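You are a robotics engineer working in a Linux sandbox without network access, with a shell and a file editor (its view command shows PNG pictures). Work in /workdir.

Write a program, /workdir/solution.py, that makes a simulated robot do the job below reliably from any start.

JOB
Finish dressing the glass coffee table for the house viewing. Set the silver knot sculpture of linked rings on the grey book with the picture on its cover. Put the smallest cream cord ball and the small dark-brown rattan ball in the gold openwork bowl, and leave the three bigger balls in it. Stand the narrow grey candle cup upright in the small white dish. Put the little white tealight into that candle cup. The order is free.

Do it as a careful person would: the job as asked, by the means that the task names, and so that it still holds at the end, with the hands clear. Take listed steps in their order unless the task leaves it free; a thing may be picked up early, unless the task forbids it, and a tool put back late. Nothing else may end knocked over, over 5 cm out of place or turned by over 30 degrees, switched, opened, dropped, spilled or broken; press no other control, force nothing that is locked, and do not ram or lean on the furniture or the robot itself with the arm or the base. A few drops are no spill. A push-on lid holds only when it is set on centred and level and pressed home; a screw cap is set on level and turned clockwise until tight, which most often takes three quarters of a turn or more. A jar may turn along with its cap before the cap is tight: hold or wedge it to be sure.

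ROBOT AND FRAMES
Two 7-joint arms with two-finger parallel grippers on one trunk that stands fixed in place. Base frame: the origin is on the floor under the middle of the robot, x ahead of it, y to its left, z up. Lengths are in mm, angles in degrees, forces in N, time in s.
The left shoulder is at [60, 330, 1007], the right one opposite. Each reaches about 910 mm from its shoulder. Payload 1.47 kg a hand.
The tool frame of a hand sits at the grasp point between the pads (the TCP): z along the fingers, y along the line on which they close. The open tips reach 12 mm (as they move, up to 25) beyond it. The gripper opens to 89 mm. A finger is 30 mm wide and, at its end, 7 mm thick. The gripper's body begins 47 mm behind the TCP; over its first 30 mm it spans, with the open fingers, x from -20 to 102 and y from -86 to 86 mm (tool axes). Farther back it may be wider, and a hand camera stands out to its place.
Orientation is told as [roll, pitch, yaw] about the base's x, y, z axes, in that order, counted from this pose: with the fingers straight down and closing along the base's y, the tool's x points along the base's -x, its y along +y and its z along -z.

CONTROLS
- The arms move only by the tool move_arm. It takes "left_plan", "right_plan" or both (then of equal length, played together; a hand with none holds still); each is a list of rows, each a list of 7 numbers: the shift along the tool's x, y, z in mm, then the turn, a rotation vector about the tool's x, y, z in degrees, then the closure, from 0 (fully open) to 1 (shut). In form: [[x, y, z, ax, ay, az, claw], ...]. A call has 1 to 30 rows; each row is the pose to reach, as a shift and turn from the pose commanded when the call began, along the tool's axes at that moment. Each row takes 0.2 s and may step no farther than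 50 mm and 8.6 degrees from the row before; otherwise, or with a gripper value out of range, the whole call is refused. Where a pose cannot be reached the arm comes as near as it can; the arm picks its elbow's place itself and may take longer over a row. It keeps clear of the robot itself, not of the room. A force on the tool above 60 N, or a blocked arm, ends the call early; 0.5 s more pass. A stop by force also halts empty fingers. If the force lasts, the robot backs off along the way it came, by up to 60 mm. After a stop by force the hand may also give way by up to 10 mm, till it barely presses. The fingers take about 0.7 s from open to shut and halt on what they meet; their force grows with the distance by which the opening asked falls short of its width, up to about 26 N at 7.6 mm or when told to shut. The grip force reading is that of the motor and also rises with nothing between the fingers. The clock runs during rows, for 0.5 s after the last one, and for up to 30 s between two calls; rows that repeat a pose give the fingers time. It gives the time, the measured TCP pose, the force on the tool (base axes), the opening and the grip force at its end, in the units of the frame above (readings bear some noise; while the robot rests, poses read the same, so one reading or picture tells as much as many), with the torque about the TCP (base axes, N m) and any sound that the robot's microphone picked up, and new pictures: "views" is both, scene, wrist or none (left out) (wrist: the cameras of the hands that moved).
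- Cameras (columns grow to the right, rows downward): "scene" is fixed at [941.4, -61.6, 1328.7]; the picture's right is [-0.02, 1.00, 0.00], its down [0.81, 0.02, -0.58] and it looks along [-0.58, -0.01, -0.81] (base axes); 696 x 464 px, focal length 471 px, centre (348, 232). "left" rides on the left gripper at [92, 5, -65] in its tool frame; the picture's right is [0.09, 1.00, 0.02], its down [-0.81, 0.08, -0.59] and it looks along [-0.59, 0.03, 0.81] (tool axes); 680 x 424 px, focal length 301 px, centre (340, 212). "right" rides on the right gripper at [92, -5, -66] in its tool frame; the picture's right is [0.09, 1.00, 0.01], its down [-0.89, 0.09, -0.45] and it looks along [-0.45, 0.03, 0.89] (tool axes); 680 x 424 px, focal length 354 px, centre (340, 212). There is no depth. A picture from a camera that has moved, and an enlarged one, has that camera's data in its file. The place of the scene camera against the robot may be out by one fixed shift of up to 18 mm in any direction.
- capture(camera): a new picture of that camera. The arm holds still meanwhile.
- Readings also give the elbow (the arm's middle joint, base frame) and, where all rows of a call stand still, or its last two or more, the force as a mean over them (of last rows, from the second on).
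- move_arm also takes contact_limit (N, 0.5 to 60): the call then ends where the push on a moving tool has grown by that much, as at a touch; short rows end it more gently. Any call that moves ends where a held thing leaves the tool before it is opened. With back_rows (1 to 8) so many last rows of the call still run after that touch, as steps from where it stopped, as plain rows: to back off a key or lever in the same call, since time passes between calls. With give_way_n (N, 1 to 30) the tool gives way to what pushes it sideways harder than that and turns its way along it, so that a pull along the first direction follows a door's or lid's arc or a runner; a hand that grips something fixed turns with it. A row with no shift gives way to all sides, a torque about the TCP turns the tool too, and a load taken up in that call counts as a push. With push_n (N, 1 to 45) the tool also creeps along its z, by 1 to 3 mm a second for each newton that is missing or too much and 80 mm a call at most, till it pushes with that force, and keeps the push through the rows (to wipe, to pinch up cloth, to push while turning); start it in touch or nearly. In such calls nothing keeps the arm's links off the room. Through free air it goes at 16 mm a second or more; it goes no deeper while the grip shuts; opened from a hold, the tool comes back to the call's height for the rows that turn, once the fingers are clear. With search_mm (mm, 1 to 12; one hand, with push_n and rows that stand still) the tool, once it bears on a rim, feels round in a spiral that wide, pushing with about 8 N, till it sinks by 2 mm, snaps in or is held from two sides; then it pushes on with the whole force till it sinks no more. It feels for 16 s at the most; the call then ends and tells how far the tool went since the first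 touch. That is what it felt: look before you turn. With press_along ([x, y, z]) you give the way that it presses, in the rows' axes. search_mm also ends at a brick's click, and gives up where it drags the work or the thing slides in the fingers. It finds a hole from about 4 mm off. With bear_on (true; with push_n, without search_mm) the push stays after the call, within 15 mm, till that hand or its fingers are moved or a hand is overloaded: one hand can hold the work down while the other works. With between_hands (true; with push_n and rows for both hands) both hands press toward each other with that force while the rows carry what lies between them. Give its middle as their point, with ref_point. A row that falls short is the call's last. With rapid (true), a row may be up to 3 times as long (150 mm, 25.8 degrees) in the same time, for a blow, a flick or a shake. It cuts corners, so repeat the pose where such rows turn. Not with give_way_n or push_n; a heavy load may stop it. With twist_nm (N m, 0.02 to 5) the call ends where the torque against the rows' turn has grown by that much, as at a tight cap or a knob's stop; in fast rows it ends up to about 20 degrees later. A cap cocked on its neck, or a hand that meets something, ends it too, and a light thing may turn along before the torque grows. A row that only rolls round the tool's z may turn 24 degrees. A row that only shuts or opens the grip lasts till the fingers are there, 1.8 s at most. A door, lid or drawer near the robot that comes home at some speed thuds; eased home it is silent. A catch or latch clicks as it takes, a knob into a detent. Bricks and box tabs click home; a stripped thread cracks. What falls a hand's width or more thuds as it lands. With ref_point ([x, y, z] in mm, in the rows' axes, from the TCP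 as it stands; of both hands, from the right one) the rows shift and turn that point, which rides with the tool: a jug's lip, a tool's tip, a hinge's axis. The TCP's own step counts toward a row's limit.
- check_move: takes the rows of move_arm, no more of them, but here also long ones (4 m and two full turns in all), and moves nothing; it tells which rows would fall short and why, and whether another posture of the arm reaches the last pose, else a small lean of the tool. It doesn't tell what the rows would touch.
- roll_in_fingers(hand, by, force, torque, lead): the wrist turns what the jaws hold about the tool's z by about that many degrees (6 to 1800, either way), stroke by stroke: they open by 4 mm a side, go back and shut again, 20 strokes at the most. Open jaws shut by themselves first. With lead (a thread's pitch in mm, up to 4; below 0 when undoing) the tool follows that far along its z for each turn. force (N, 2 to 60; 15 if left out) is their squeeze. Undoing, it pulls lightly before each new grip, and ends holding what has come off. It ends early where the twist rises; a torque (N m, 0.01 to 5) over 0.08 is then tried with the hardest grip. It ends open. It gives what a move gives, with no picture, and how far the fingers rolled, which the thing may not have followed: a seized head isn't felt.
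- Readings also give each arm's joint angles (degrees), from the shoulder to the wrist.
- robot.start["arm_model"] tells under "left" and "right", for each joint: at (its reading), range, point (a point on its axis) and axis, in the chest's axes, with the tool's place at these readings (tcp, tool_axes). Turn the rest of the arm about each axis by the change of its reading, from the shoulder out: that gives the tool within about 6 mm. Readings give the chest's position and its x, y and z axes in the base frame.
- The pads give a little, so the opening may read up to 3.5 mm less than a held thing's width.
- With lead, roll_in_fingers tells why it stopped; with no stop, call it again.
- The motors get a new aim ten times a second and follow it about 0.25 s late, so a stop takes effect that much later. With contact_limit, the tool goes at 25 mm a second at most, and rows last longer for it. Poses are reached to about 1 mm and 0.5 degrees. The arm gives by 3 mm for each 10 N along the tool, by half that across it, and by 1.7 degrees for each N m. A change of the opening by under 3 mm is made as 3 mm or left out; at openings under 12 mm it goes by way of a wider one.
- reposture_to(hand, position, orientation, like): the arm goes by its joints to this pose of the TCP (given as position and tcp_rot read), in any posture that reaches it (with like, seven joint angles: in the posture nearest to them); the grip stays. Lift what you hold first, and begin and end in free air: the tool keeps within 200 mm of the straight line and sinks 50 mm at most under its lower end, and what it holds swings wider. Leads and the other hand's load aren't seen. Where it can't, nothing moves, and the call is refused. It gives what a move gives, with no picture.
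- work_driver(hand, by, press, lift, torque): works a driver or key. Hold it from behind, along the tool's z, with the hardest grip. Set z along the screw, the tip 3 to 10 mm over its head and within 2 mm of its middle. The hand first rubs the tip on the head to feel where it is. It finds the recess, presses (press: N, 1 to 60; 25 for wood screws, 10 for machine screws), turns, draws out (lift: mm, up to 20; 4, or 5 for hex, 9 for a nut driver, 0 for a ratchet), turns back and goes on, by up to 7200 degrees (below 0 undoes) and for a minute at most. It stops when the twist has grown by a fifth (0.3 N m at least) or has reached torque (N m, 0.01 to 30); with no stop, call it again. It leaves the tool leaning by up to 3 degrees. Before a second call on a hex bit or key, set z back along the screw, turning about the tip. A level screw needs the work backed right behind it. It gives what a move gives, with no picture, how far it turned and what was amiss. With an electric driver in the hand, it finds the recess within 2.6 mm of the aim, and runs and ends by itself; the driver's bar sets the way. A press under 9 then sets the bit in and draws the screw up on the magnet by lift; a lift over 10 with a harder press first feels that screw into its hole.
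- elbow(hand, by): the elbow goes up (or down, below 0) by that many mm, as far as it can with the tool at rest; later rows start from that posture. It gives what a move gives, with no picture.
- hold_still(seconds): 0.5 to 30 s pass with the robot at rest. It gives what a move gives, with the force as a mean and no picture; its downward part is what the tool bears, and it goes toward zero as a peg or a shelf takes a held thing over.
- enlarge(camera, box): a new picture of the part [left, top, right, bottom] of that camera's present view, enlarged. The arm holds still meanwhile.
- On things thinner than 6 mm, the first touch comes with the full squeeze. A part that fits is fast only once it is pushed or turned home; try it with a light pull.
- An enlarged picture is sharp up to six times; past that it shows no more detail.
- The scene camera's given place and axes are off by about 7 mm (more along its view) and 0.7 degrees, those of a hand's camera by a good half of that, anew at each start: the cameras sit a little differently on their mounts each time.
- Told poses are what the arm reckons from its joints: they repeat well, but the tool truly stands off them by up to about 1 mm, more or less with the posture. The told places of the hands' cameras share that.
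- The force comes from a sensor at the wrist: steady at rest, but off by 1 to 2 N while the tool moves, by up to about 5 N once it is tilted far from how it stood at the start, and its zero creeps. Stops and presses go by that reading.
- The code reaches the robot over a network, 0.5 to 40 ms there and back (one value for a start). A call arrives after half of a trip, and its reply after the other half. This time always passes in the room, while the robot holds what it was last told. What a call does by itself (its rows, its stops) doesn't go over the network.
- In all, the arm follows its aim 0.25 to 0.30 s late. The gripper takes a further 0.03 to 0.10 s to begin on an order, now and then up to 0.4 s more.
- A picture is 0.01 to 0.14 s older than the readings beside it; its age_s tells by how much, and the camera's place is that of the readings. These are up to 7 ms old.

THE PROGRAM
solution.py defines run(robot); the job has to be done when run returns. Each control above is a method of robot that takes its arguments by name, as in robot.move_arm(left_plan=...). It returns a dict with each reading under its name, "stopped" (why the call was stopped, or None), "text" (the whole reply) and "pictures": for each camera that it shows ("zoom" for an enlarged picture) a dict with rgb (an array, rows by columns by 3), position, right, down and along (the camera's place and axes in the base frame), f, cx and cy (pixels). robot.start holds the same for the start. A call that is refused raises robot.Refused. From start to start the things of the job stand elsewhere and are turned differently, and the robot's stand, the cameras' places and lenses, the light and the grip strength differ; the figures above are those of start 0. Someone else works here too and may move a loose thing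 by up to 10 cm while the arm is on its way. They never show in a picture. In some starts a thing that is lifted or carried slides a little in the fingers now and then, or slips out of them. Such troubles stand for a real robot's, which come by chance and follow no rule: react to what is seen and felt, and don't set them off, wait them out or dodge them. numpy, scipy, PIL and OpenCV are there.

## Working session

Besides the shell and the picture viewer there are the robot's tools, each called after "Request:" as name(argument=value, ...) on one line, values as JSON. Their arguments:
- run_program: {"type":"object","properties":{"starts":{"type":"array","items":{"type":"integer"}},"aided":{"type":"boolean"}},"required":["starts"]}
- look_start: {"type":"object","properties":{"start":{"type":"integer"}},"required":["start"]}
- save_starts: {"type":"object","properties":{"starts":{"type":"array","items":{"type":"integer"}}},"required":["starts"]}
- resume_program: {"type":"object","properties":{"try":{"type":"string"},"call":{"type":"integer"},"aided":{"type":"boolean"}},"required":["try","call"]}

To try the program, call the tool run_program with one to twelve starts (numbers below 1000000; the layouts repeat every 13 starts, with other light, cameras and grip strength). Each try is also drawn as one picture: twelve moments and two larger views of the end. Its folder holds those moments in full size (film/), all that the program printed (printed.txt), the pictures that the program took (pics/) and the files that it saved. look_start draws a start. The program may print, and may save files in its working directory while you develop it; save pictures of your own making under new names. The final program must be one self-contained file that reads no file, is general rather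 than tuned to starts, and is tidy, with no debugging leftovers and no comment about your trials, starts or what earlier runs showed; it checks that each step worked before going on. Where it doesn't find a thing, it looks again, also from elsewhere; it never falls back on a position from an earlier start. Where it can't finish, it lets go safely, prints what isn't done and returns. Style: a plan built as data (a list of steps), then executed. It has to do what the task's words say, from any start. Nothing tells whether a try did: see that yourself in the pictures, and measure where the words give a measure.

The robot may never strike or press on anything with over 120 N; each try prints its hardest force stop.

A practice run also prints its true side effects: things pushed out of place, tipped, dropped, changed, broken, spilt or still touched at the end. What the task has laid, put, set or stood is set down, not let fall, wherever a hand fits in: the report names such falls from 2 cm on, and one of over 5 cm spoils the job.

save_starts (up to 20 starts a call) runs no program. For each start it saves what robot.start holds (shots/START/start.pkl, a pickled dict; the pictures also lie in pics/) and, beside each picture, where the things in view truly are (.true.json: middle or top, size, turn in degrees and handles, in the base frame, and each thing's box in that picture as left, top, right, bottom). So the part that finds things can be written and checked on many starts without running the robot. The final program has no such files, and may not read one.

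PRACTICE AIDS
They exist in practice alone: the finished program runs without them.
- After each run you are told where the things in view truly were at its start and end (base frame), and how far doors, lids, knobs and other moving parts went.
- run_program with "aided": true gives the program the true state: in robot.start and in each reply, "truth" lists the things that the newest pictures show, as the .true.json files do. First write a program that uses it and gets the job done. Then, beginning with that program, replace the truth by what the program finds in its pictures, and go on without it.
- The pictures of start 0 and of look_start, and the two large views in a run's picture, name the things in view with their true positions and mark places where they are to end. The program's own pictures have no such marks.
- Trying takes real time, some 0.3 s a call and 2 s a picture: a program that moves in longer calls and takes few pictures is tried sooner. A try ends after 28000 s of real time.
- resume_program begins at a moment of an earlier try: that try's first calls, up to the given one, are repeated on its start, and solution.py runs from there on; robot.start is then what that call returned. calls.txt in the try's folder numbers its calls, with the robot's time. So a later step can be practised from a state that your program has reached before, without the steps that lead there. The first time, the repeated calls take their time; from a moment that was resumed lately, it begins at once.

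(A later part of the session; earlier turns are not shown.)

View /workdir/dev/a.png

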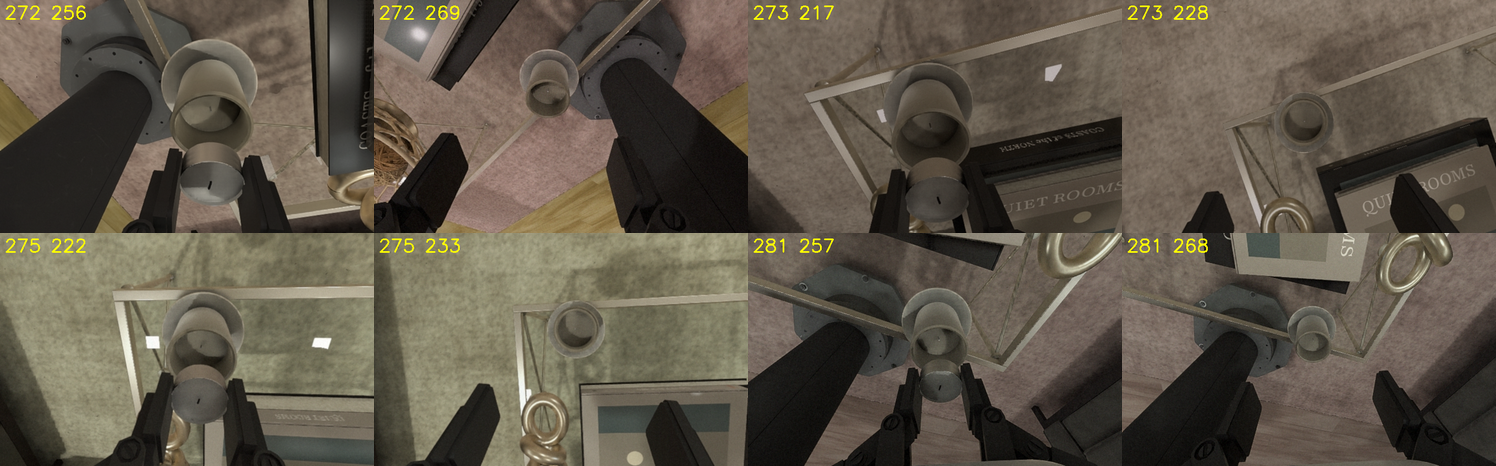

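View /workdir/runs/051_start277/film.png

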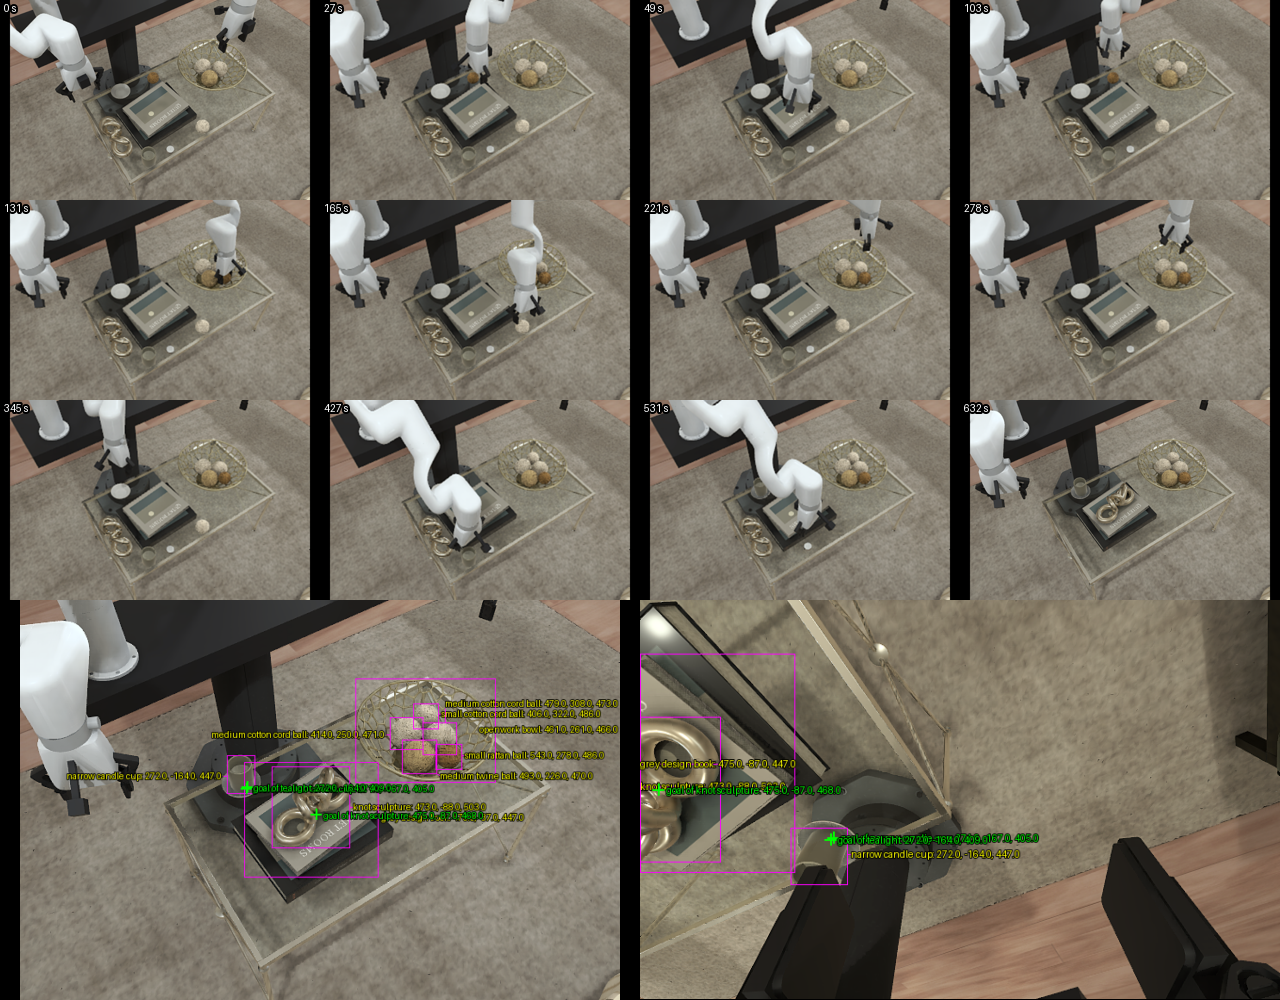

